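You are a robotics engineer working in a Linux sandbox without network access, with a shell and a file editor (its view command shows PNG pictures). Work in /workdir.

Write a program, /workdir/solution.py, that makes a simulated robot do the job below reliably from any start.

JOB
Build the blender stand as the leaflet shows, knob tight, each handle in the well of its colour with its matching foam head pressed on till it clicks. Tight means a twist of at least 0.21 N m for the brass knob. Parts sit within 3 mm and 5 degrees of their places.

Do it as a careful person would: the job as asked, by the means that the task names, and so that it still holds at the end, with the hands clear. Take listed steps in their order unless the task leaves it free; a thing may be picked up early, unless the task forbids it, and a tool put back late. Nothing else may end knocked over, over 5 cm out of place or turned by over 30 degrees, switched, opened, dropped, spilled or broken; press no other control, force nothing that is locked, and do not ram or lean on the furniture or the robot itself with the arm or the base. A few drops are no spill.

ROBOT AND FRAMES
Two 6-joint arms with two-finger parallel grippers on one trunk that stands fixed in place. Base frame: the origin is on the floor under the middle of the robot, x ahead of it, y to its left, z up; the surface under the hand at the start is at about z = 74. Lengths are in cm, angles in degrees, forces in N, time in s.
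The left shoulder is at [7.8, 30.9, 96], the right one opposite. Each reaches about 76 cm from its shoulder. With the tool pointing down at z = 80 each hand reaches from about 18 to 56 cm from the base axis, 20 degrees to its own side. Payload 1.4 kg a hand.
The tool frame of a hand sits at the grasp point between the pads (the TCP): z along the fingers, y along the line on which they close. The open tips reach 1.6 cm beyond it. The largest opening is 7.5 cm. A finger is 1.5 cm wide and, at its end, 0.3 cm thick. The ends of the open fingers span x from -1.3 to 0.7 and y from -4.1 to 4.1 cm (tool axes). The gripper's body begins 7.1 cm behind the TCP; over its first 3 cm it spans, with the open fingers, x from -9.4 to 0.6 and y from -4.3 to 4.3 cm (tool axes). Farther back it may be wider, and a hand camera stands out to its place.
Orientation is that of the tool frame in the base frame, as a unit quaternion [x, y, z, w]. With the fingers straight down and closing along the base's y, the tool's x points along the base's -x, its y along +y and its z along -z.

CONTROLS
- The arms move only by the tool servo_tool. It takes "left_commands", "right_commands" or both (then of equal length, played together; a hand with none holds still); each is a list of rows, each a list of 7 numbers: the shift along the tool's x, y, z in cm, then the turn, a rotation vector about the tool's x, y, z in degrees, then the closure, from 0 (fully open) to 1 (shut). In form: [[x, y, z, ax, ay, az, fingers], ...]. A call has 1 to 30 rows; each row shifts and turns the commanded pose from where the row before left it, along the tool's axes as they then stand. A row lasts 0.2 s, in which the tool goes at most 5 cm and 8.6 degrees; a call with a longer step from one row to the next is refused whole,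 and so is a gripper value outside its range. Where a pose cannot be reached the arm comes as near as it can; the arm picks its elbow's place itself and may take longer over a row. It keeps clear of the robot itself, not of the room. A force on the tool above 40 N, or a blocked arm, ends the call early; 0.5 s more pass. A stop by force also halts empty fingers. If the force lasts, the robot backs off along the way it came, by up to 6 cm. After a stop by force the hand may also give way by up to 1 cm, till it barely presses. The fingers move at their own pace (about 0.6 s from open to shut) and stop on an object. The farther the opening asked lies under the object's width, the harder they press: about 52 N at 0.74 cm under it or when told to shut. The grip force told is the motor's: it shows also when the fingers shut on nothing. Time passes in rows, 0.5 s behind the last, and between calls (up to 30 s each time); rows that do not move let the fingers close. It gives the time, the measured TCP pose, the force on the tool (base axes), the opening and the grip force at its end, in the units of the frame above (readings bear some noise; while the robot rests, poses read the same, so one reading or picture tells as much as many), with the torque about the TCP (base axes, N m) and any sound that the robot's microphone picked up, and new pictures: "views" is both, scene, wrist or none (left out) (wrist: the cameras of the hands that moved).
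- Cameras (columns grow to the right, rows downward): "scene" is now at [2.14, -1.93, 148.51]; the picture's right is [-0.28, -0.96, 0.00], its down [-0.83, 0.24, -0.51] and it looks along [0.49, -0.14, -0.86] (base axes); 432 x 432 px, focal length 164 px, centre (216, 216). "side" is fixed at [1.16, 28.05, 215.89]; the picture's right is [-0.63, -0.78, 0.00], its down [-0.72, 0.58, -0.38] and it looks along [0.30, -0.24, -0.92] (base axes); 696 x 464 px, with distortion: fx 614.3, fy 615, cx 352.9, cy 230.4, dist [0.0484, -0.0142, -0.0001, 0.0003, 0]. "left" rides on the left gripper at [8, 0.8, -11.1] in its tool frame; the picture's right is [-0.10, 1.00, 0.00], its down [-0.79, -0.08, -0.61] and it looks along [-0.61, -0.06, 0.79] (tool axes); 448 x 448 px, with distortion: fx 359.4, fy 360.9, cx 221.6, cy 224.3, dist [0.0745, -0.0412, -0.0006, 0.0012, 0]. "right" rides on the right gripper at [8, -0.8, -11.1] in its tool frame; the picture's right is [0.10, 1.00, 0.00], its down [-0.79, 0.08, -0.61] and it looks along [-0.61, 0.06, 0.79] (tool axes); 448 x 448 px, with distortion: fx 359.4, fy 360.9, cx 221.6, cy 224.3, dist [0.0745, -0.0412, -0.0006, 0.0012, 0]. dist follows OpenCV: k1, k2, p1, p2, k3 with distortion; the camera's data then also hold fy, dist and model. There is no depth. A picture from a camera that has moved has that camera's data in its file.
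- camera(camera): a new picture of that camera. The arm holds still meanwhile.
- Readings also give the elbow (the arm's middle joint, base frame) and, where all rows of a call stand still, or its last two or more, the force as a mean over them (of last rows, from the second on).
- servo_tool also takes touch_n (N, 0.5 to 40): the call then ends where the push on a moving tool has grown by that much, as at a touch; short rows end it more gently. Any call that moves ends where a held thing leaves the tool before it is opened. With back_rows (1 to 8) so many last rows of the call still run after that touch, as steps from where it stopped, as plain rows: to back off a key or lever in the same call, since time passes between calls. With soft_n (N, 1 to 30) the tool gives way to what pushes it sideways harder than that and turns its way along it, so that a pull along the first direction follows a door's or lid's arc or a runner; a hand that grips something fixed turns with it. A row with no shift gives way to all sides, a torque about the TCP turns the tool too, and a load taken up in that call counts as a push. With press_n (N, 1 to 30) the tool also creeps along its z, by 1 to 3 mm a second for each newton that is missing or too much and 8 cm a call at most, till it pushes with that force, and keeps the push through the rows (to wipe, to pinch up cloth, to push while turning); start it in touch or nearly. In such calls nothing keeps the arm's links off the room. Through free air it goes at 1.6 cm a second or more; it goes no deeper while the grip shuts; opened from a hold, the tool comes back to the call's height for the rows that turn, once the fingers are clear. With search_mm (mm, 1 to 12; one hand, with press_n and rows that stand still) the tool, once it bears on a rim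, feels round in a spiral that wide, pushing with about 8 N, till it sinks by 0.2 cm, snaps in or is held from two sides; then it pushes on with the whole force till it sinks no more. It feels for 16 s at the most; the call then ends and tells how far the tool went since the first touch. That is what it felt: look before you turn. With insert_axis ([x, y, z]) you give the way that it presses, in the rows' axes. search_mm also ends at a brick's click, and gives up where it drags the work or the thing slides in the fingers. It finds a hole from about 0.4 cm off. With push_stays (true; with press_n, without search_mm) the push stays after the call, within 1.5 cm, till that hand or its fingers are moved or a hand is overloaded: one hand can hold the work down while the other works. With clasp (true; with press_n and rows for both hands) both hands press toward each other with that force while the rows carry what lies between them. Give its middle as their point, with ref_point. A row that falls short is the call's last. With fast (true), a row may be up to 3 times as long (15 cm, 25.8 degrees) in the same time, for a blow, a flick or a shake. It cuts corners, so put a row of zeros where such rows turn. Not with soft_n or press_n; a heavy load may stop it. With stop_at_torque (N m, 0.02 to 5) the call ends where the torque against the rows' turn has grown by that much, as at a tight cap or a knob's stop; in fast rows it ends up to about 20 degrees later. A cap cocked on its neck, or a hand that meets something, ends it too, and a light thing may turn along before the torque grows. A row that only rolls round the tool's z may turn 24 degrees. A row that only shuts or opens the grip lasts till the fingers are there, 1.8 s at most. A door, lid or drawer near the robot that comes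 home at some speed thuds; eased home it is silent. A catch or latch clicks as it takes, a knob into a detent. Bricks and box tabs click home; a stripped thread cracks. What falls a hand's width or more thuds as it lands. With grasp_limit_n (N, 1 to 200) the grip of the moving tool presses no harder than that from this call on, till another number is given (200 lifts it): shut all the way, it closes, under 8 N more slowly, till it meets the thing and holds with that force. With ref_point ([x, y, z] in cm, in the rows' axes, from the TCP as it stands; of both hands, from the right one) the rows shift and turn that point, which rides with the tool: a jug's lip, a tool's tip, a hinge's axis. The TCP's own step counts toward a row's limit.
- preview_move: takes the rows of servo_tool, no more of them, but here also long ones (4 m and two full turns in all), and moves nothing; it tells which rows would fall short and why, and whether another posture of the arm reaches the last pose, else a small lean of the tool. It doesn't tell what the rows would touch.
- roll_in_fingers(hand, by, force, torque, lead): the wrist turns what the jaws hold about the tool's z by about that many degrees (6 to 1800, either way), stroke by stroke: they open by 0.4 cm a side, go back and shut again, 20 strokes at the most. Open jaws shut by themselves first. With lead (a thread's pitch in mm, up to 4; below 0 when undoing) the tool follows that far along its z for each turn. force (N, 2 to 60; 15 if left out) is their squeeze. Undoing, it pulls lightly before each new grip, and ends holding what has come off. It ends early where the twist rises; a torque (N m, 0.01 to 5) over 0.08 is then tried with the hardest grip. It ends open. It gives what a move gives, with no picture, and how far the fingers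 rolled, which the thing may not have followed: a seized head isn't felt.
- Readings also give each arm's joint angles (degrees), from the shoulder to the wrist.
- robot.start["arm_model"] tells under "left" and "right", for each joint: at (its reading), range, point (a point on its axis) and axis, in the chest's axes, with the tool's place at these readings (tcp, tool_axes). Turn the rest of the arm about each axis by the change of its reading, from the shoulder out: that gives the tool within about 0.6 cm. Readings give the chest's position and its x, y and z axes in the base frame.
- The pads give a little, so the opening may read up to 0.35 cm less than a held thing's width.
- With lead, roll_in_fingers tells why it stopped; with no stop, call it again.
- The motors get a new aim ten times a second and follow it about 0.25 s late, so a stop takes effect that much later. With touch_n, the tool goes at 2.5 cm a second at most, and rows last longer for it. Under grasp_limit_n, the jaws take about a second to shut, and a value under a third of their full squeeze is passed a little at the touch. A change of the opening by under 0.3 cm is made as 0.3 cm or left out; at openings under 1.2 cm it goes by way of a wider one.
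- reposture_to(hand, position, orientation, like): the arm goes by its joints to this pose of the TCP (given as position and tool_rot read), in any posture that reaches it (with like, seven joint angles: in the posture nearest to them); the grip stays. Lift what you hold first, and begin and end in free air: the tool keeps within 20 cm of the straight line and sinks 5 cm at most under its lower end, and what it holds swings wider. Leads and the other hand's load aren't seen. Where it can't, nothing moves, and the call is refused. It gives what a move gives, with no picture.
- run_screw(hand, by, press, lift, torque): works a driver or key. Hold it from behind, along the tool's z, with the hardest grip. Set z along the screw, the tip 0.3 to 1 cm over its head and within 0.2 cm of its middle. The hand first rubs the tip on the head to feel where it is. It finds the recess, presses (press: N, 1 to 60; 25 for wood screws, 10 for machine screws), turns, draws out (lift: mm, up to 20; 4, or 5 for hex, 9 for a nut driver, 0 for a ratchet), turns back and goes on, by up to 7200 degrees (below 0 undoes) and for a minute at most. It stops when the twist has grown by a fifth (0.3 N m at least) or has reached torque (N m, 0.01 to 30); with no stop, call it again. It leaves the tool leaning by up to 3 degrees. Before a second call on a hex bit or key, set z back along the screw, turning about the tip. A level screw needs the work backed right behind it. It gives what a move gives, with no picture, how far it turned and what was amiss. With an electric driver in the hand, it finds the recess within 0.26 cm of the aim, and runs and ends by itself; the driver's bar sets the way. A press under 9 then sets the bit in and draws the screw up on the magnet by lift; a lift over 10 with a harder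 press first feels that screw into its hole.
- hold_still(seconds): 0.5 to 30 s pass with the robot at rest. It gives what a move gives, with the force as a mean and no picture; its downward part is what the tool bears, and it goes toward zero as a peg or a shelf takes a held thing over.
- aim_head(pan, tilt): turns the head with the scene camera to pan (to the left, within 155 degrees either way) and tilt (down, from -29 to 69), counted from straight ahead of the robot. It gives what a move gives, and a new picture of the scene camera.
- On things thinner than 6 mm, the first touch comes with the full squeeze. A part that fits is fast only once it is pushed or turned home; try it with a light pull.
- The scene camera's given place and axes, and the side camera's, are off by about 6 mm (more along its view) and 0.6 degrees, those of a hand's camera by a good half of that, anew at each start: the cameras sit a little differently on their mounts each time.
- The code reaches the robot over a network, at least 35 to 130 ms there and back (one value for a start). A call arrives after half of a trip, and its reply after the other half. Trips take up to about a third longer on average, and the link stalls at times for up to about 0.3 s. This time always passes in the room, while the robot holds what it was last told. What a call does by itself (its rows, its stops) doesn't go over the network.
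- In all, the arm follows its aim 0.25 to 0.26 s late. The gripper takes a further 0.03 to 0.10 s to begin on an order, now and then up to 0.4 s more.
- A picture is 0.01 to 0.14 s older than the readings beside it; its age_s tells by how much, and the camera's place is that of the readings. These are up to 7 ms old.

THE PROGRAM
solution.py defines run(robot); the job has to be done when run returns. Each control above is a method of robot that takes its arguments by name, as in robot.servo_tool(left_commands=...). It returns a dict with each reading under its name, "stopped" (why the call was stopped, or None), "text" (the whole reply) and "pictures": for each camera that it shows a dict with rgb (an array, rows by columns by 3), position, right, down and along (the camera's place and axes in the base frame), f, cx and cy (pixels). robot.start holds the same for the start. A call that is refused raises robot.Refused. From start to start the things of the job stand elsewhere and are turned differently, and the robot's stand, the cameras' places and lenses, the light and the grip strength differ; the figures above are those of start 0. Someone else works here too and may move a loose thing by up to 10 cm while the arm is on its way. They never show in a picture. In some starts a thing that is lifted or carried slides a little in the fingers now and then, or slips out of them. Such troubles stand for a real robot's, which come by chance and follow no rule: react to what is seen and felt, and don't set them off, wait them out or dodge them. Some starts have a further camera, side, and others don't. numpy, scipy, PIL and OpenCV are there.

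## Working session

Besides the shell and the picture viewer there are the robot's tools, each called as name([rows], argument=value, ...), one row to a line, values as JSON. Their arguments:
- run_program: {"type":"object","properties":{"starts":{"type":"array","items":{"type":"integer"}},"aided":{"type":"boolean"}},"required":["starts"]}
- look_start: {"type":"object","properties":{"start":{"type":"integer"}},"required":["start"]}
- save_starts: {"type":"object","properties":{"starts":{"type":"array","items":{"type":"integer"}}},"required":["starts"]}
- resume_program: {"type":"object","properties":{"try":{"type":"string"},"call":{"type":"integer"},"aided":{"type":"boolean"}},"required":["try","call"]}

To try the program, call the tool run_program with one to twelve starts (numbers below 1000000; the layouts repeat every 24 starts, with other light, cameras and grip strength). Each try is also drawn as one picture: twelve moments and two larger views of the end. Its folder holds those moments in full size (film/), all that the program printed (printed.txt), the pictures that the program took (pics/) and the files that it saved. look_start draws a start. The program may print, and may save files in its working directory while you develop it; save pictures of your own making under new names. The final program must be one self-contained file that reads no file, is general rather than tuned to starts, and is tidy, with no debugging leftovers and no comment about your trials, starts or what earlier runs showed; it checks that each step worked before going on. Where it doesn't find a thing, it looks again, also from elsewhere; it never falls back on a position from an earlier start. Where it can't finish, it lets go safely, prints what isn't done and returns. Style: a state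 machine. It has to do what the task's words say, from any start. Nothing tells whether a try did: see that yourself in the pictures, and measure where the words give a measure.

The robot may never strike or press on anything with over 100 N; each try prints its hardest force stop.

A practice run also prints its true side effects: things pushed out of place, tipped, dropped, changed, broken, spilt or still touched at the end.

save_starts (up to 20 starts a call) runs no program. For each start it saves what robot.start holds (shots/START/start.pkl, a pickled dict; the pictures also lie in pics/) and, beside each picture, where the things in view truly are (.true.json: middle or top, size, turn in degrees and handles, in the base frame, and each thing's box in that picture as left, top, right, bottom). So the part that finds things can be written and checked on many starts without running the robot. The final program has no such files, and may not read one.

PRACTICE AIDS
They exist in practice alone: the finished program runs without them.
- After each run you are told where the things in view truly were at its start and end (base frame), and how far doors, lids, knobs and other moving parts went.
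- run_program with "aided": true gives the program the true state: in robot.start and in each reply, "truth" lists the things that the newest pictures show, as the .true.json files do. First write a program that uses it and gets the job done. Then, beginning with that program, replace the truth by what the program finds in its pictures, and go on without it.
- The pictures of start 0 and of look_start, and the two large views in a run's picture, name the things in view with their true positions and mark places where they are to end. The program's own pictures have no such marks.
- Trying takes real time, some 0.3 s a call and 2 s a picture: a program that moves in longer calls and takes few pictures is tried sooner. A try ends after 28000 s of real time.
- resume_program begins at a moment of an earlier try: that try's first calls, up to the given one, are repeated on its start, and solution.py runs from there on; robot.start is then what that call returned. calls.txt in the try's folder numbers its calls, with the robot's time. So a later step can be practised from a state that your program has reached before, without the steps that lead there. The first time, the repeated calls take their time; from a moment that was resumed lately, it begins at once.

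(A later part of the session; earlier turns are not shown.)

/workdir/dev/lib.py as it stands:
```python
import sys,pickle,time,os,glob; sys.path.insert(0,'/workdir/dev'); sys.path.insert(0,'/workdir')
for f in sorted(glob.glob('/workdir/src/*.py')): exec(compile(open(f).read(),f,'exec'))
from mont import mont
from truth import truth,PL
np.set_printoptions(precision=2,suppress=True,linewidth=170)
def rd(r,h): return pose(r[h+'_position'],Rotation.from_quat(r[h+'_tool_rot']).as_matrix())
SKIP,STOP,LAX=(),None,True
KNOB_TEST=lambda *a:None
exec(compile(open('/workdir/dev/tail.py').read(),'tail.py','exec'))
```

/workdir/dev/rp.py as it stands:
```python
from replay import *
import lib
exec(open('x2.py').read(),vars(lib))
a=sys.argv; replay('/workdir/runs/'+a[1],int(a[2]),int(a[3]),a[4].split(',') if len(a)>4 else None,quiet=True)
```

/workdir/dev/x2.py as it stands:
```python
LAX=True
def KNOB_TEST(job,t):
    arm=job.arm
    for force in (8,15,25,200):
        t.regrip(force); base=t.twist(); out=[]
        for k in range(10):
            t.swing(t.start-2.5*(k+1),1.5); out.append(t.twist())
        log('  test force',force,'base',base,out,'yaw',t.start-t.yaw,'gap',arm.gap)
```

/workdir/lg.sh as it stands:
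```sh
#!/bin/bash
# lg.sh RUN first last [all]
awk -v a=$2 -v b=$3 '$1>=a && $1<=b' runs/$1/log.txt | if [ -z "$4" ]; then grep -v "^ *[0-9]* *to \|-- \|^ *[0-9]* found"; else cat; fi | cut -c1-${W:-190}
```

View /workdir/v/show.png

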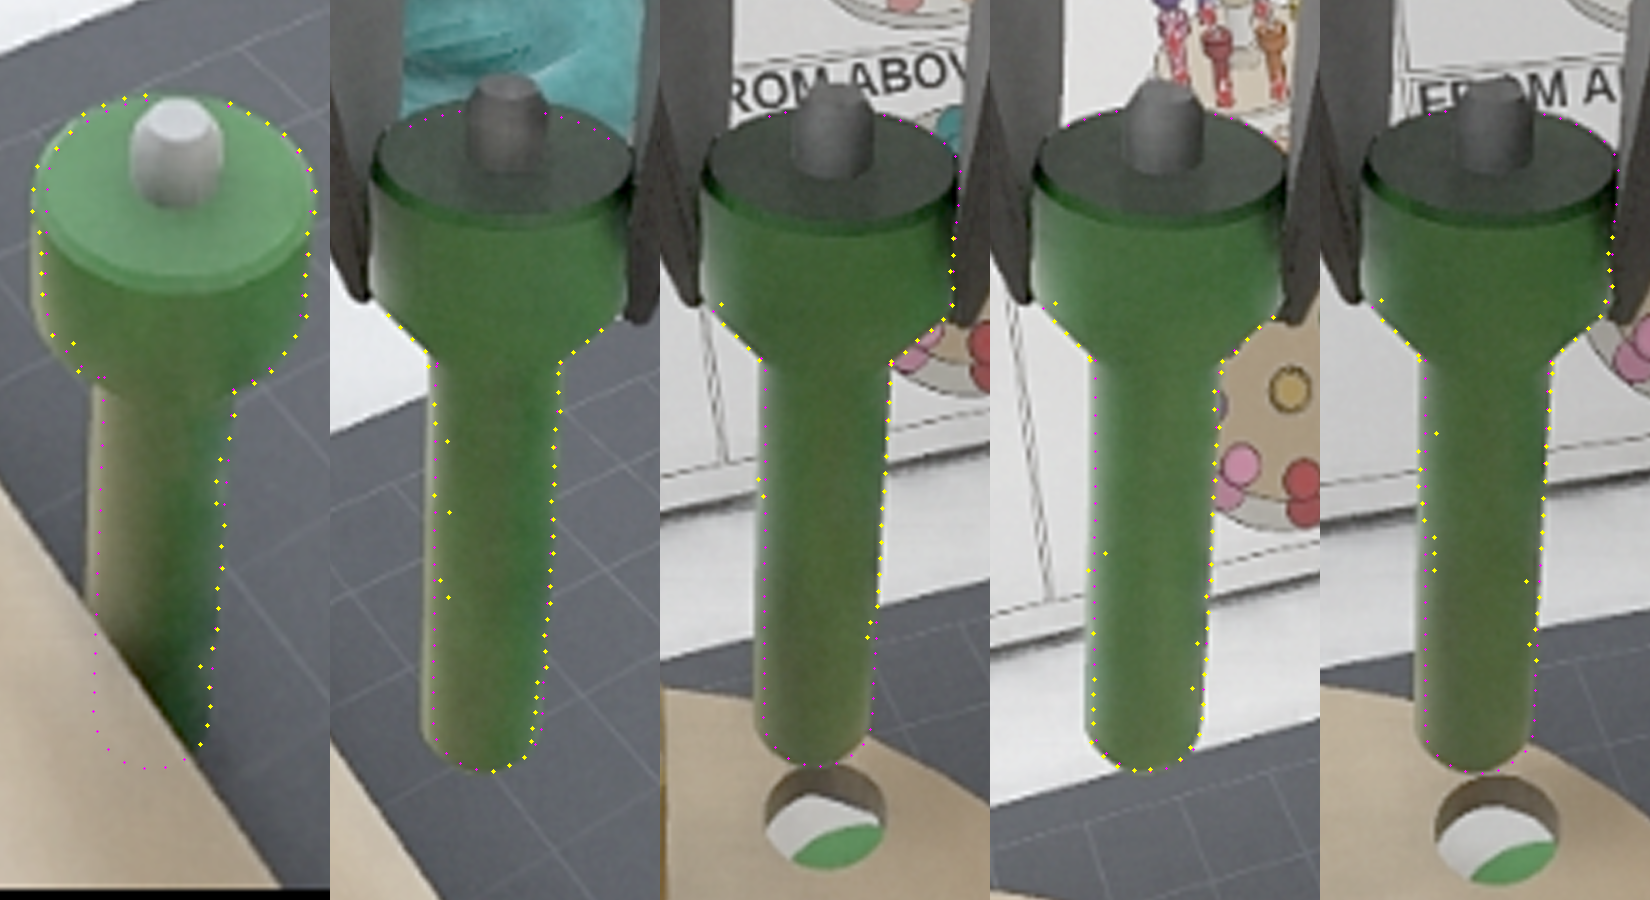

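```bash
cd /workdir; ./lg.sh 015_start20 105 150 all | grep -v "^ *[0-9]* --" | cut -c1-150; ./lg.sh 015_start20 150 720 | grep -v "PECK\|slid" | cut -c1-170| tail -22
```

```text
 106 check spacer [0.02 0.03 0.02] slope 0.02 yaw -0.52 share 1.00 15 [0.10 0.10]
 111 inspect disc [53.57 -21.87 74.72] slope 0.23 yaw 43.70 share 0.90 176 like 0.91 [0.97 0.96]
 111 pick right cost 0.06 angles [11.02 41.72 98.84 10.22 6.21 10.66] tilt 29.82
 114 hover [-0.03 -0.20 -0.15] share 0.90 143
 118 grasp: miss [-0.02 0.01 0.08 -0.01 0.14 0.06] gap 3.08 of 3.20 force [-6.44 -1.89 2.35] moved [-0.02 0.02 0.03 -0.02 0.05 0.11]
 120 held [0.01 0.10 -0.05 -0.09 -0.01 0.24] share 0.93 186
 120 put True [50.55 2.03 80.00] angles [34.85 49.49 70.95 29.83 -4.33 -7.35] tilt 30.02
 121 observer -70.26 [-24.57 10.18 4.69]
 123    to 9.16 [0.00 -0.03 -0.04 -0.05 -0.20 0.04] F [9.26 6.90 0.73] T [-0.05 0.07 -0.05] rise 9.12
 124    to 8.95 [0.04 0.02 0.02 -0.04 -0.22 0.12] F [10.33 7.49 1.41] T [-0.03 0.09 -0.07] rise 8.97
 125   sight: change [-0.07 -0.01 -0.12 0.28 0.61 -0.11] share 0.83 263 at [-0.02 0.01 8.86 0.22 0.38 0.01] [4.00 0.10]
 126    to 8.59 [-0.11 0.04 -0.00 0.16 0.26 -0.05] F [10.31 7.39 0.91] T [-0.09 0.10 -0.07] rise 8.59
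 127    to 8.32 [-0.11 0.14 -0.04 0.32 0.18 0.13] F [5.06 3.83 -0.29] T [-0.05 0.09 -0.08] rise 8.28
 128    to 8.05 [0.06 0.00 0.10 0.01 -0.13 0.29] F [6.76 4.49 1.02] T [-0.07 0.04 -0.05] rise 8.15
 129   sight: change [0.04 0.03 0.03 -0.02 -0.08 0.14] share 0.81 281 at [0.10 0.03 8.19 -0.01 -0.21 0.44] [4.00 0.10]
 130    to 7.90 [-0.02 0.06 -0.33 0.09 -0.03 0.26] F [8.66 6.49 0.54] T [-0.04 0.09 0.02] rise 7.57
 131    to 7.61 [-0.01 0.01 -0.03 0.02 -0.05 0.24] F [-3.92 -2.50 -3.17] T [-0.03 0.06 -0.03] rise 7.58
 132    to 7.33 [0.07 0.03 -0.00 -0.01 -0.10 0.29] F [5.32 3.87 1.15] T [-0.05 0.07 0.00] rise 7.32
 133    to 7.04 [0.01 -0.07 0.02 -0.08 -0.15 0.18] F [3.90 3.20 1.31] T [-0.02 0.08 -0.05] rise 7.06
 134    to 6.75 [-0.01 -0.02 -0.05 -0.03 -0.11 0.19] F [3.40 2.50 1.90] T [-0.05 0.12 0.00] rise 6.70
 135    to 6.48 [-0.03 -0.02 -0.09 -0.04 -0.14 0.17] F [4.88 3.80 1.02] T [-0.03 0.08 0.00] rise 6.39
 136    to 6.26 [-0.02 -0.02 0.05 -0.13 -0.23 0.19] F [4.45 3.55 3.39] T [-0.09 0.11 0.00] rise 6.34
 137    to 6.04 [0.05 -0.03 0.20 -0.11 -0.08 0.24] F [-7.81 -5.07 -0.37] T [0.05 -0.03 0.02] rise 6.24
 138    to 5.81 [0.03 -0.03 0.38 -0.08 -0.03 0.23] F [-0.01 -0.09 5.17] T [-0.11 0.15 0.00] rise 6.26
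 139    to 5.59 [0.02 -0.03 0.51 -0.09 -0.08 0.18] F [3.24 2.21 10.62] T [-0.21 0.22 -0.05] rise 6.29
 140    to 5.37 [0.01 -0.03 0.70 -0.18 -0.13 0.19] F [2.09 1.71 11.85] T [-0.26 0.17 -0.02] rise 6.29
 140   PECK 1
 141    to 6.77 [0.08 -0.20 0.28 -0.26 -0.24 0.17] F [-8.67 -6.01 -2.66] T [0.08 -0.07 -0.05] rise 7.05
 142    to 7.25 [0.03 -0.17 0.16 -0.14 -0.18 0.15] F [-8.36 -5.43 -2.79] T [0.10 -0.07 0.01] rise 7.41
 143    to 7.19 [0.08 -0.14 0.14 -0.07 -0.12 0.19] F [-2.64 -1.91 0.63] T [0.09 -0.03 0.05] rise 7.33
 144    to 6.97 [0.05 -0.07 -0.04 0.05 0.26 0.18] F [0.19 -0.03 1.54] T [0.02 0.09 0.08] rise 6.92
 145    to 6.75 [0.06 -0.10 0.03 -0.03 0.23 0.19] F [0.62 0.15 1.99] T [0.00 0.09 0.06] rise 6.78
 146    to 6.55 [0.04 -0.02 -0.20 0.14 0.36 0.13] F [1.49 0.79 1.76] T [-0.03 0.05 0.05] rise 6.35
 147    to 6.32 [0.10 -0.07 -0.02 0.03 0.29 0.13] F [-2.48 -2.10 0.87] T [-0.05 0.08 0.06] rise 6.29
 148    to 6.08 [0.08 -0.14 0.14 -0.09 0.18 0.07] F [3.90 2.72 6.38] T [-0.10 0.17 0.05] rise 6.32
 149    to 5.85 [0.06 -0.16 0.33 -0.32 0.03 0.05] F [4.46 2.61 9.06] T [-0.26 0.18 0.07] rise 6.33
 150    to 5.62 [0.07 -0.18 0.50 -0.36 -0.03 0.00] F [0.11 -0.02 9.09] T [-0.17 0.19 0.03] rise 6.27
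 349   sight: change [-0.05 -0.01 -0.12 0.25 0.53 -0.21] share 0.83 368 at [-0.09 0.14 8.71 0.56 0.61 -0.22] [4.00 0.10]
 353   sight: change [-0.01 -0.02 0.06 -0.15 -0.12 0.01] share 0.86 378 at [0.22 -0.28 8.42 -0.76 -0.44 0.06] [4.00 0.10]
 408   sight: change [0.05 0.16 -0.11 1.96 1.69 0.46] share 0.87 386 at [0.07 0.17 7.05 1.93 1.52 0.63] [4.00 0.10]
 457 TROUBLE the disc doesn't go into its place
 459 held [-0.09 -0.02 0.20 0.71 0.68 -0.28] share 0.91 213
 459 put True [50.55 2.03 80.00] angles [34.17 41.69 90.77 6.28 -6.25 -6.66] tilt 41.65
 461 observer -69.39 [-26.77 11.09 7.76]
 465   sight: change [-0.02 0.26 -0.10 0.12 0.25 0.24] share 0.50 225 at [-0.04 0.38 8.80 0.29 0.48 0.15] [0.10 0.10]
 469   sight: change [0.06 -0.19 0.08 0.11 -0.20 0.17] share 0.78 343 at [0.09 -0.18 8.22 0.23 0.09 0.19] [4.00 0.10]
 525   sight: change [-0.17 0.26 -0.14 1.35 1.58 -0.04] share 0.68 307 at [-0.18 0.20 6.97 1.36 1.66 0.10] [0.10 0.10]
 571 TROUBLE the disc doesn't go into its place
 573 held [0.01 -0.21 0.19 1.15 1.01 -0.26] share 0.92 213
 573 put True [50.55 2.03 80.00] angles [34.00 40.14 96.04 -1.25 -6.72 -6.30] tilt 45.45
 575 observer -69.81 [-26.77 11.09 7.76]
 579   sight: change [0.02 0.29 -0.11 0.05 0.16 0.22] share 0.63 280 at [-0.10 0.39 8.75 0.28 0.36 0.30] [0.10 0.10]
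 583   sight: change [-0.05 -0.06 0.01 -0.01 0.03 0.07] share 0.67 295 at [-0.07 -0.03 8.15 -0.04 0.18 0.29] [0.10 0.10]
 639   sight: change [-0.10 0.14 -0.15 1.54 1.49 0.12] share 0.70 300 at [-0.10 0.16 7.17 1.50 1.61 0.06] [0.10 0.10]
 690 TROUBLE the disc doesn't go into its place
 692 held [0.01 -0.25 0.27 1.09 0.90 -0.27] share 0.92 194
 692 put False [51.16 -22.79 74.80] angles [5.68 33.92 127.88 -30.04 -10.94 -9.30] tilt 49.17
 710 TROUBLE a move was refused (row 1 steps farther than a row can; nothing moved)
 712 cpu 36.38 sim 998.00
```

```bash
cd /workdir; ./lg.sh 015_start3 152 185 all | cut -c1-130; cd dev; python rp.py 015_start20 110 230 >/dev/null
```

```text
 152    to 11.27 [-0.09 -0.00 -0.13 -0.02 0.16 0.04] F [-0.06 -0.34 0.50] T [-0.04 0.10 0.06] rise 11.15
 153    to 10.99 [-0.05 -0.04 -0.02 0.02 0.11 -0.00] F [-1.45 -0.79 2.19] T [-0.05 0.06 0.04] rise 10.98
 154    to 10.71 [-0.04 -0.07 -0.04 0.01 0.16 -0.07] F [-1.13 -0.54 2.56] T [-0.02 0.11 0.04] rise 10.69
 155    to 10.43 [-0.02 -0.01 -0.01 0.02 0.11 -0.03] F [-0.89 -1.03 2.82] T [-0.06 0.10 0.07] rise 10.43
 156    to 10.15 [-0.02 0.04 -0.00 0.03 0.07 0.04] F [0.45 -0.52 2.70] T [-0.03 0.10 0.08] rise 10.16
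 157    to 9.93 [-0.04 0.02 0.10 0.03 0.07 0.03] F [0.50 -0.77 3.08] T [-0.02 0.05 0.08] rise 10.06
 158    to 9.70 [0.02 0.07 0.07 0.17 0.01 -0.03] F [-0.75 -0.54 3.32] T [-0.03 0.05 0.07] rise 9.80
 159    to 9.47 [-0.00 -0.02 0.08 0.20 0.32 -0.25] F [-2.20 -0.87 4.43] T [-0.10 0.09 0.02] rise 9.60
 160    to 9.24 [0.03 0.08 0.24 0.46 0.14 -0.36] F [-1.29 -1.27 9.10] T [-0.10 0.20 -0.02] rise 9.64
 161    to 9.01 [0.08 0.05 0.43 0.56 0.07 -0.49] F [-3.95 -2.21 10.69] T [-0.19 0.17 -0.06] rise 9.63
 162    to 8.78 [0.17 0.22 0.64 0.93 -0.27 -0.55] F [-5.60 -2.95 12.53] T [-0.13 0.20 -0.10] rise 9.65
 162   PECK 1
 163    to 10.15 [0.03 0.17 0.01 0.71 0.16 -0.56] F [0.03 -0.06 -3.96] T [0.10 -0.05 -0.01] rise 10.16
 164    to 10.65 [0.17 0.10 -0.02 0.18 -0.04 -0.06] F [0.09 0.09 -4.33] T [0.08 -0.01 -0.02] rise 10.63
 165    to 10.39 [0.17 0.11 0.12 0.13 0.08 -0.04] F [-5.53 -2.28 -0.38] T [0.06 0.01 0.00] rise 10.51
 166    to 10.15 [0.14 0.05 0.05 0.04 0.26 -0.09] F [-0.01 0.04 3.22] T [0.03 0.11 0.00] rise 10.22
 167    to 9.98 [0.14 0.02 0.03 -0.00 0.21 -0.06] F [0.03 0.06 3.01] T [0.01 0.14 -0.03] rise 10.04
 168    to 9.74 [0.13 0.07 0.09 0.03 0.21 -0.02] F [-0.26 -0.44 2.99] T [0.05 0.11 0.01] rise 9.86
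 169    to 9.51 [0.36 0.11 0.22 0.31 -0.47 -0.05] F [-0.74 -0.55 4.96] T [-0.03 0.15 -0.02] rise 9.79
 170    to 9.27 [0.41 0.23 0.40 0.55 -0.85 0.06] F [-1.17 -0.80 8.74] T [-0.03 0.19 -0.03] rise 9.81
 171    to 9.03 [0.42 0.28 0.59 0.63 -1.00 0.09] F [-3.14 -1.84 10.70] T [-0.05 0.18 -0.04] rise 9.81
 172    to 8.79 [0.46 0.33 0.78 0.80 -1.19 0.15] F [-4.40 -2.72 11.87] T [-0.09 0.13 0.02] rise 9.79
 172   PECK 2
 173    to 10.22 [0.14 0.05 0.05 0.53 -0.78 0.01] F [0.78 0.60 -4.30] T [0.15 -0.06 0.00] rise 10.27
 174    to 10.65 [0.15 -0.02 0.05 0.26 -0.64 0.01] F [1.40 0.69 -4.22] T [0.11 -0.07 0.00] rise 10.70
 175    to 10.42 [0.14 -0.10 0.09 0.28 -0.70 -0.13] F [1.22 0.75 -1.38] T [0.09 -0.10 -0.01] rise 10.51
 176    to 10.15 [0.08 -0.01 0.10 0.18 -0.56 -0.00] F [-1.99 -0.95 1.27] T [-0.02 0.10 -0.03] rise 10.25
 177    to 10.00 [0.05 0.05 0.13 0.27 -0.78 0.05] F [3.43 0.99 1.57] T [0.00 0.05 0.01] rise 10.13
 178    to 9.76 [0.07 0.01 0.20 0.16 -0.70 0.07] F [-1.88 -0.63 2.05] T [0.05 0.03 -0.04] rise 9.96
 179    to 9.52 [0.07 -0.02 0.28 0.14 -0.66 0.05] F [-0.28 -0.17 5.43] T [-0.02 0.09 -0.02] rise 9.87
 180    to 9.28 [0.24 0.11 0.49 0.36 -1.18 0.13] F [-1.89 -1.20 6.67] T [-0.03 -0.03 -0.05] rise 9.87
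 181    to 9.03 [0.25 0.17 0.65 0.43 -1.30 0.17] F [-2.55 -1.28 8.17] T [-0.03 0.12 -0.01] rise 9.82
 182    to 8.79 [0.36 0.21 0.83 0.64 -1.63 0.20] F [-3.22 -1.43 10.16] T [-0.03 0.15 -0.02] rise 9.81
 183    to 8.55 [0.47 0.31 0.99 0.79 -1.95 0.24] F [-4.05 -2.47 12.72] T [-0.02 0.12 0.02] rise 9.78
 183   PECK 3
 184    to 10.21 [0.15 0.09 0.05 -0.29 -0.66 2.00] F [2.10 1.54 -5.05] T [0.00 -0.10 -0.10] rise 10.27
 185    to 10.65 [0.11 0.12 0.02 -0.27 -0.66 2.15] F [1.85 1.81 -4.02] T [0.04 -0.11 -0.06] rise 10.67
```

View /workdir/v/show.png

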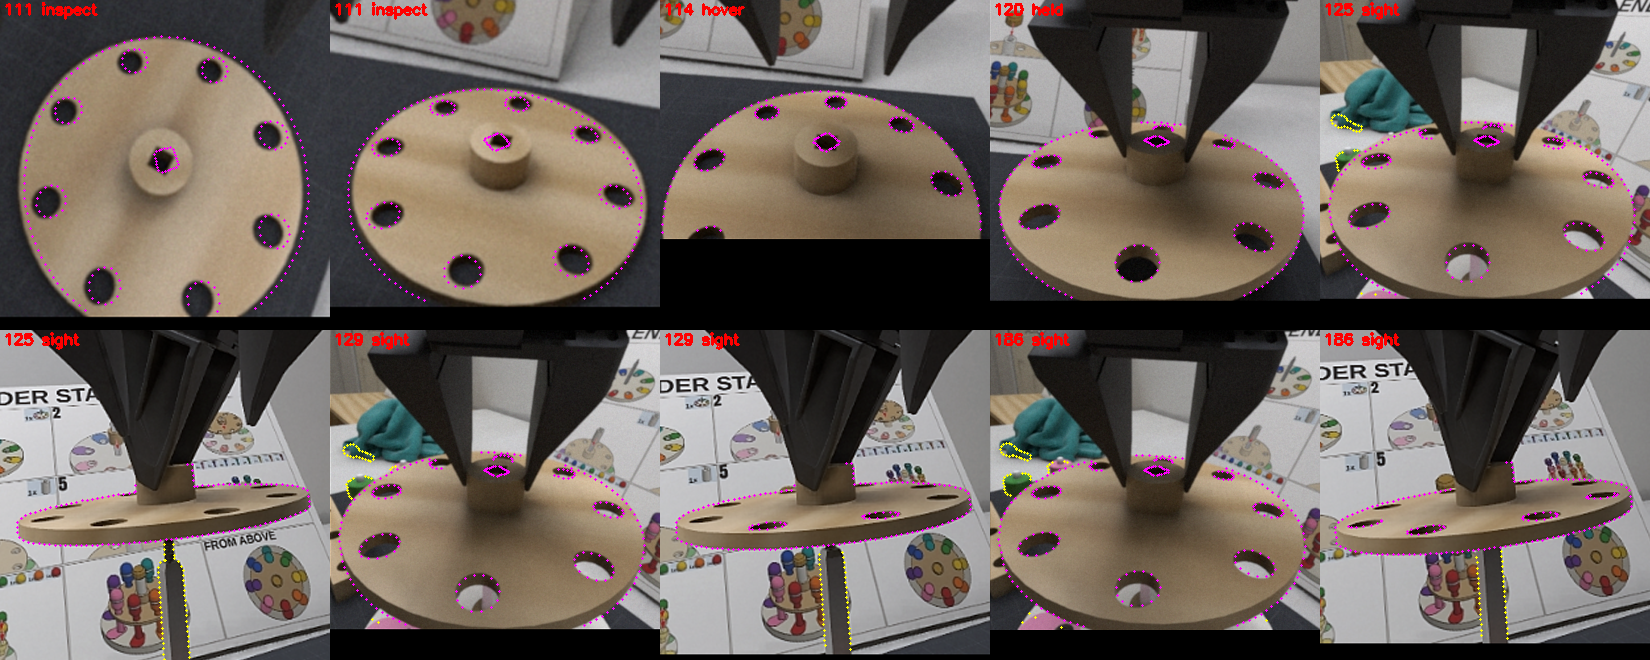

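```bash
cd /workdir; wc -l src/*.py dev/*.py; cat src/a_geom.py src/b_view.py
```

```text
   188 src/a_geom.py
   126 src/b_view.py
   171 src/c_fit.py
    31 src/d_hand.py
   170 src/e_parts.py
   133 src/f_bench.py
   160 src/g_find.py
   103 src/g_measure.py
   238 src/h_arm.py
   209 src/i_plan.py
   104 src/j_scout.py
   154 src/j_seat.py
   218 src/k_job.py
    54 dev/cal1.py
    46 dev/cal2.py
    17 dev/cal3.py
    37 dev/cal4.py
    34 dev/cal5.py
   476 dev/core.py
    31 dev/e1.py
    43 dev/e2.py
    50 dev/e3.py
    36 dev/e4.py
    37 dev/e5.py
    25 dev/e6.py
    26 dev/e7.py
    10 dev/h1.py
    15 dev/h2.py
    10 dev/k1.py
    18 dev/k2.py
    31 dev/kin0.py
     9 dev/lib.py
    44 dev/lib0.py
    33 dev/meas1.py
    27 dev/meas2.py
    17 dev/mos.py
    11 dev/plot.py
    43 dev/replay.py
     4 dev/rp.py
    18 dev/sc.py
    21 dev/sc2.py
    20 dev/sc3.py
    17 dev/t.py
    14 dev/t2.py
    21 dev/t3.py
     7 dev/t4.py
    10 dev/t5.py
    27 dev/t6.py
    39 dev/tail.py
     7 dev/truth.py
    50 dev/vis0.py
    12 dev/w1.py
     9 dev/w2.py
    12 dev/x1.py
     8 dev/x2.py
    16 dev/x3.py
  3497 total
"""Builds the blender stand: spacer, disc, sleeve and knob on the post, then the handles, then their foam heads.

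Lengths are in cm and angles in degrees. Poses are 4 x 4 matrices in the robot's base frame.
"""
import copy
import itertools
import math
from collections import Counter, namedtuple

import cv2
import numpy as np
from scipy.optimize import least_squares, minimize
from scipy.spatial import ConvexHull
from scipy.spatial.distance import cdist
from scipy.spatial.transform import Rotation

# ---------------------------------------------------------------------------------------------- geometry

X, Y, Z = np.eye(3)


def unit(v):
    v = np.asarray(v, float)
    return v / np.maximum(np.linalg.norm(v, axis=-1, keepdims=True), 1e-12)


def turn(vector):
    """Rotation matrices for rotation vectors in degrees."""
    v = np.radians(np.asarray(vector, float))
    angle = np.linalg.norm(v, axis=-1)[..., None, None]
    x, y, z = np.moveaxis(unit(v), -1, 0)
    k = np.stack([0 * x, -z, y, z, 0 * x, -x, -y, x, 0 * x], -1).reshape(v.shape[:-1] + (3, 3))
    return np.eye(3) + np.sin(angle) * k + (1 - np.cos(angle)) * (k @ k)


def about(axis, angle):
    return turn(np.asarray(angle, float)[..., None] * axis)


def turn_of(matrix):
    return np.degrees(Rotation.from_matrix(matrix).as_rotvec())


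def angle_between(a, b):
    return math.degrees(math.atan2(np.linalg.norm(np.cross(a, b)), np.dot(a, b)))


def swing(a, b):
    """The smallest rotation that takes direction a to direction b."""
    axis = np.cross(a, b)
    if np.linalg.norm(axis) < 1e-9:
        axis = np.cross(a, X if abs(unit(a)[0]) < 0.9 else Y)
    return about(unit(axis), angle_between(a, b))


def pose(position=(0, 0, 0), rotation=np.eye(3)):
    position, rotation = np.asarray(position, float), np.asarray(rotation, float)
    out = np.zeros(np.broadcast_shapes(position.shape[:-1], rotation.shape[:-2]) + (4, 4))
    out[..., :3, :3], out[..., :3, 3], out[..., 3, 3] = rotation, position, 1
    return out


def inverse(t):
    rotation = np.swapaxes(t[..., :3, :3], -1, -2)
    return pose(-(rotation @ t[..., :3, 3:])[..., 0], rotation)


def apply(t, points):
    return np.asarray(points, float) @ np.swapaxes(t[..., :3, :3], -1, -2) + (
        t[..., None, :3, 3] if t.ndim > 2 else t[:3, 3])


def shifted(t, shift):
    out = np.array(t)
    out[..., :3, 3] += shift
    return out


def nudged(t, step):
    """The pose after a shift and a turn along its own axes."""
    return t @ pose(step[:3], turn(step[3:6]))


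def step_to(a, b):
    d = inverse(a) @ b
    return np.r_[d[:3, 3], turn_of(d[:3, :3])]


def blend(a, b, share):
    return nudged(a, step_to(a, b) * share)


def heading(v):
    return math.degrees(math.atan2(v[1], v[0]))


def wrap(angle, period=360.0):
    return (angle + period / 2) % period - period / 2


def from_edge(aside, above):
    """The distance from a block, given the distances from its side and from its top; negative within it."""
    return np.hypot(np.maximum(aside, 0), np.maximum(above, 0)) + np.minimum(np.maximum(aside, above), 0)


def nearest_rotation(matrix):
    u, _, v = np.linalg.svd(matrix)
    return u @ v


DOWN = np.diag([-1.0, 1.0, -1.0])


def attitude(yaw, tilt):
    """Tool orientation: facing toward yaw, the fingers tilted forward from straight down."""
    return about(Z, yaw) @ about(Y, -np.asarray(tilt, float)) @ DOWN


# ---------------------------------------------------------------------------------------------- kinematics

HANDS = ("left", "right")
SIDE = {"left": 1.0, "right": -1.0}
SHOULDER_OFFSET, UPPER_ARM, FOREARM, WRIST_DROP = 2.0, 26.4, np.array([24.5, 6.0]), 7.4
WRIST_IN_TOOL = np.array([-4.4, 0.0, -16.63])


class Kinematics:
    """One arm. Its six angles are counted alike for both arms: yaw, three pitches, side bend and roll."""

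    def __init__(self, hand, model):
        self.root = np.array([6.0, 30.0 * SIDE[hand], 96.0])
        self.sign = np.array([-SIDE[hand], 1, 1, 1, -SIDE[hand], -SIDE[hand]])
        self.limits = np.sort([self.from_reading(end) for end in np.transpose(model["range"])], axis=0)

    def from_reading(self, angles):
        return (np.array(angles, float)[[0, 1, 3, 4, 5, 6]] - [0, 0, 0, 0, 90, 0]) * self.sign

    def chain(self, q):
        """The tool's pose, and a point and the axis of each joint."""
        q = np.asarray(q, float)
        r1 = about(Z, q[..., 0])
        r2 = r1 @ about(Y, q[..., 1])
        r3 = r2 @ about(Y, q[..., 2] - 90)
        r4 = r3 @ about(Y, q[..., 3] - 90)
        r5 = r4 @ about(X, -q[..., 4])
        r6 = r5 @ about(Z, -q[..., 5]) @ DOWN
        shoulder = self.root + r1 @ (SHOULDER_OFFSET * X)
        elbow = shoulder + r2 @ (UPPER_ARM * Z)
        bend = elbow + r3 @ (FOREARM[0] * X + FOREARM[1] * Z)
        wrist = bend - r4 @ (WRIST_DROP * Z)
        points = np.stack([self.root + 0 * shoulder, shoulder, elbow, bend, wrist, wrist], -2)
        axes = np.stack([r1 @ Z, r1 @ Y, r1 @ Y, r1 @ Y, -r4 @ X, -r5 @ Z], -2)
        return pose(wrist - r6 @ WRIST_IN_TOOL, r6), points, axes

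    def forward(self, q):
        return self.chain(q)[0]

    def slopes(self, q, tip=(0, 0, 0)):
        """The tool's pose, and how a point of it shifts and how it turns for a degree of each joint."""
        tool, points, axes = self.chain(q)
        return tool, np.c_[np.radians(np.cross(axes, apply(tool, tip) - points)), axes].T

    def sharpened(self, q, position, rotation):
        """Joint angles from their rounded readings and the rounded pose of the tool."""
        tool, slopes = self.slopes(q)
        weights = np.repeat([10.0, 0.8], 3)
        misses = np.r_[position - tool[:3, 3], turn_of(rotation @ tool[:3, :3].T)] * weights
        return q + np.linalg.lstsq(np.r_[slopes * weights[:, None], np.eye(6)], np.r_[misses, np.zeros(6)], None)[0]

    def solve(self, tool):
        """Joint angles for tool poses, and how many degrees they keep from the joints' ends."""
        wrist = tool[..., :3, 3] + tool[..., :3, :3] @ WRIST_IN_TOOL - self.root
        yaw = np.degrees(np.arctan2(wrist[..., 1], wrist[..., 0]))
        m = about(Z, -yaw) @ tool[..., :3, :3] @ DOWN
        pitch = np.arctan2(m[..., 0, 2], m[..., 2, 2])
        side = np.degrees(np.arcsin(np.clip(m[..., 1, 2], -1, 1)))
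        roll = -np.degrees(np.arctan2(m[..., 1, 0], m[..., 1, 1]))
        out = np.hypot(wrist[..., 0], wrist[..., 1]) + WRIST_DROP * np.sin(pitch) - SHOULDER_OFFSET
        up = wrist[..., 2] + WRIST_DROP * np.cos(pitch)
        forearm = np.linalg.norm(FOREARM)
        cosine = (out ** 2 + up ** 2 - UPPER_ARM ** 2 - forearm ** 2) / (2 * UPPER_ARM * forearm)
        fold = np.arccos(np.clip(cosine, -1, 1))
        lift = np.degrees(np.arctan2(out, up) - np.arctan2(forearm * np.sin(fold), UPPER_ARM + forearm * np.cos(fold)))
        elbow = np.degrees(fold + math.atan2(FOREARM[1], FOREARM[0]))
        q = np.stack([yaw, lift, elbow, np.degrees(pitch) + 180 - lift - elbow, side, roll], -1)
        margin = np.minimum(q - self.limits[0], self.limits[1] - q).min(-1)
        margin = np.minimum(margin, np.where(abs(cosine) < 1, np.degrees(fold) - 15, -30 * abs(cosine)))
        return q, margin


# ---------------------------------------------------------------------------------------------- pictures

COLOURS = ("teal", "blue", "purple", "pink", "red", "orange", "yellow", "green")  # the wells, counter-clockwise
MATERIALS = {  # hue, its spread, least and most saturation
    "teal": (181, 22, 0.35, 2), "blue": (224, 18, 0.35, 2), "purple": (271, 22, 0.3, 2), "pink": (333, 17, 0.2, 2),
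    "red": (361, 11, 0.35, 2), "orange": (23, 10, 0.55, 2), "yellow": (49, 10, 0.5, 2), "green": (118, 26, 0.3, 2),
    "wood": (34, 11, 0.16, 0.56), "brass": (40, 8, 0.47, 2)}


def ramp(value, low, high):
    return np.clip((value - low) / (high - low), 0, 1)


class View:
    """A picture with its camera. The pose has the picture's right, its down and the line of sight as axes."""

    def __init__(self, picture, gain=(1, 1, 1)):
        self.rgb = np.asarray(picture["rgb"], np.float32) * np.asarray(gain, np.float32)
        self.size = np.array(self.rgb.shape[1::-1])
        axes = np.array([picture["right"], picture["down"], picture["along"]], float).T
        self.pose = pose(picture["position"], nearest_rotation(axes))
        self.focal = np.array([picture["f"], picture.get("fy", picture["f"])], float)
        self.centre = np.array([picture["cx"], picture["cy"]], float)
        self.dist = np.array(picture.get("dist", np.zeros(5)), float)
        hsv = cv2.cvtColor(cv2.GaussianBlur(self.rgb, (0, 0), 0.7), cv2.COLOR_RGB2HSV)
        self.hue, self.saturation, self.value = np.moveaxis(hsv, -1, 0)
        self.masks, self.hands, self.free = {}, [], np.ones(self.rgb.shape[:2], np.float32)

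    @property
    def eye(self):
        return self.pose[:3, 3]

    def project(self, points):
        p = (np.asarray(points, float) - self.eye) @ self.pose[:3, :3]
        x, y = np.moveaxis(np.clip(p[..., :2] / np.maximum(p[..., 2:], 0.1), -1.6, 1.6), -1, 0)
        k1, k2, p1, p2, k3 = self.dist
        r = np.minimum(x * x + y * y, 1.5)
        radial = 1 + r * (k1 + r * (k2 + r * k3))
        bent = np.stack([x * radial + 2 * p1 * x * y + p2 * (r + 2 * x * x),
                         y * radial + p1 * (r + 2 * y * y) + 2 * p2 * x * y], -1)
        return bent * self.focal + self.centre

    def rays(self, pixels):
        flat = ((np.asarray(pixels, float) - self.centre) / self.focal).reshape(-1, 1, 2)
        straight = cv2.undistortPoints(flat, np.eye(3), self.dist).reshape(-1, 2)
        return unit(np.c_[straight, np.ones(len(straight))] @ self.pose[:3, :3].T)

    def on_level(self, pixels, height):
        rays = self.rays(pixels)
        return self.eye + rays * ((height - self.eye[2]) / np.minimum(rays[:, 2], -1e-3))[:, None]

    def shows(self, pixels, border=3):
        return ((pixels >= border) & (pixels <= self.size - 1 - border)).all(-1)

    def mask(self, kind):
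        """How much each pixel looks like a material, from 0 to 1."""
        if kind not in self.masks:
            self.masks[kind] = self.likeness(kind).astype(np.float32)
        return self.masks[kind]

    def likeness(self, kind):
        hue, saturation, value = self.hue, self.saturation, self.value
        if kind == "bright":
            return self.rgb.mean(2) / 255
        if kind == "white":
            return ramp(saturation, 0.2, 0.12)
        if kind == "drawing":
            return cv2.GaussianBlur(ramp(saturation * value, 12, 40), (0, 0), 1.5)
        if kind == "odd white":
            usual = cv2.medianBlur(np.clip(value, 1, 255).astype(np.uint8), 41)
            odd = ramp(abs(np.log(np.maximum(value, 1) / usual)), 0.03, 0.25) * self.mask("white")
            return cv2.GaussianBlur(odd, (0, 0), 2)
        middle, width, least, most = MATERIALS[kind]
        return (ramp(abs(wrap(hue - middle)), width + 3, width - 3) * ramp(saturation, least - 0.06, least + 0.06)
                * ramp(saturation, most + 0.06, most - 0.06) * ramp(saturation * value, 7, 17))

    def cover(self, shapes, border=4):
        """Notes which pixels are hidden by shapes in front of the camera."""
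        free = np.ones_like(self.free)
        for shape, place in shapes:
            for piece, _, pixels in shape.outlines(self, place):
                if (apply(place, piece.middle) - self.eye) @ self.pose[:3, 2] > 2:
                    cv2.fillConvexPoly(free, np.rint(pixels).astype(np.int32), 0)
        self.free = self.free * cv2.erode(free, np.ones((2 * border + 1,) * 2, np.uint8))

    def without(self, shapes):
        """The same picture with some more shapes left out."""
        view = copy.copy(self)
        view.cover(shapes, 2)
        return view


def sample(image, pixels, smooth=cv2.INTER_LINEAR):
    pixels = np.asarray(pixels, np.float32)
    grid = pixels.reshape(-1, pixels.shape[-2], 2)
    out = cv2.remap(image, grid[..., 0], grid[..., 1], smooth, borderMode=cv2.BORDER_CONSTANT)
    return out.reshape(pixels.shape[:-1] + image.shape[2:])


def level_grid(low, high, height, step):
    x, y = np.meshgrid(np.arange(low[0], high[0], step), np.arange(low[1], high[1], step), indexing="ij")
    return np.stack([x, y, 0 * x + height], -1)


TABLE_TOP, MAT_TOP, PLATE_TOP = 74.0, 74.8, 76.6


def spot_plate(view, low, high):
    """Rough pose of the base plate within a rectangle, from the ring of its colours, and how well they match."""
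    step, reach = 0.4, 20
    grid = level_grid(np.subtract(low, reach * step), np.add(high, reach * step), PLATE_TOP, step)
    pixels = view.project(grid)
    fields = [cv2.GaussianBlur(sample(view.mask(colour), pixels), (0, 0), 1.5) for colour in COLOURS]
    rows, columns = np.array(grid.shape[:2]) - 2 * reach
    best = (0.0, None)
    for yaw in np.arange(0, 360, 4.0):
        score = 0
        for k, field in enumerate(fields):
            i, j = np.rint(about(Z, yaw + 45 * k)[:2, 0] * 7.8 / step).astype(int) + reach
            score = score + field[i:i + rows, j:j + columns]
        i, j = np.unravel_index(score.argmax(), score.shape)
        if score[i, j] > best[0]:
            best = (float(score[i, j]), pose(grid[i + reach, j + reach], about(Z, yaw)))
    return best[1], best[0]
```

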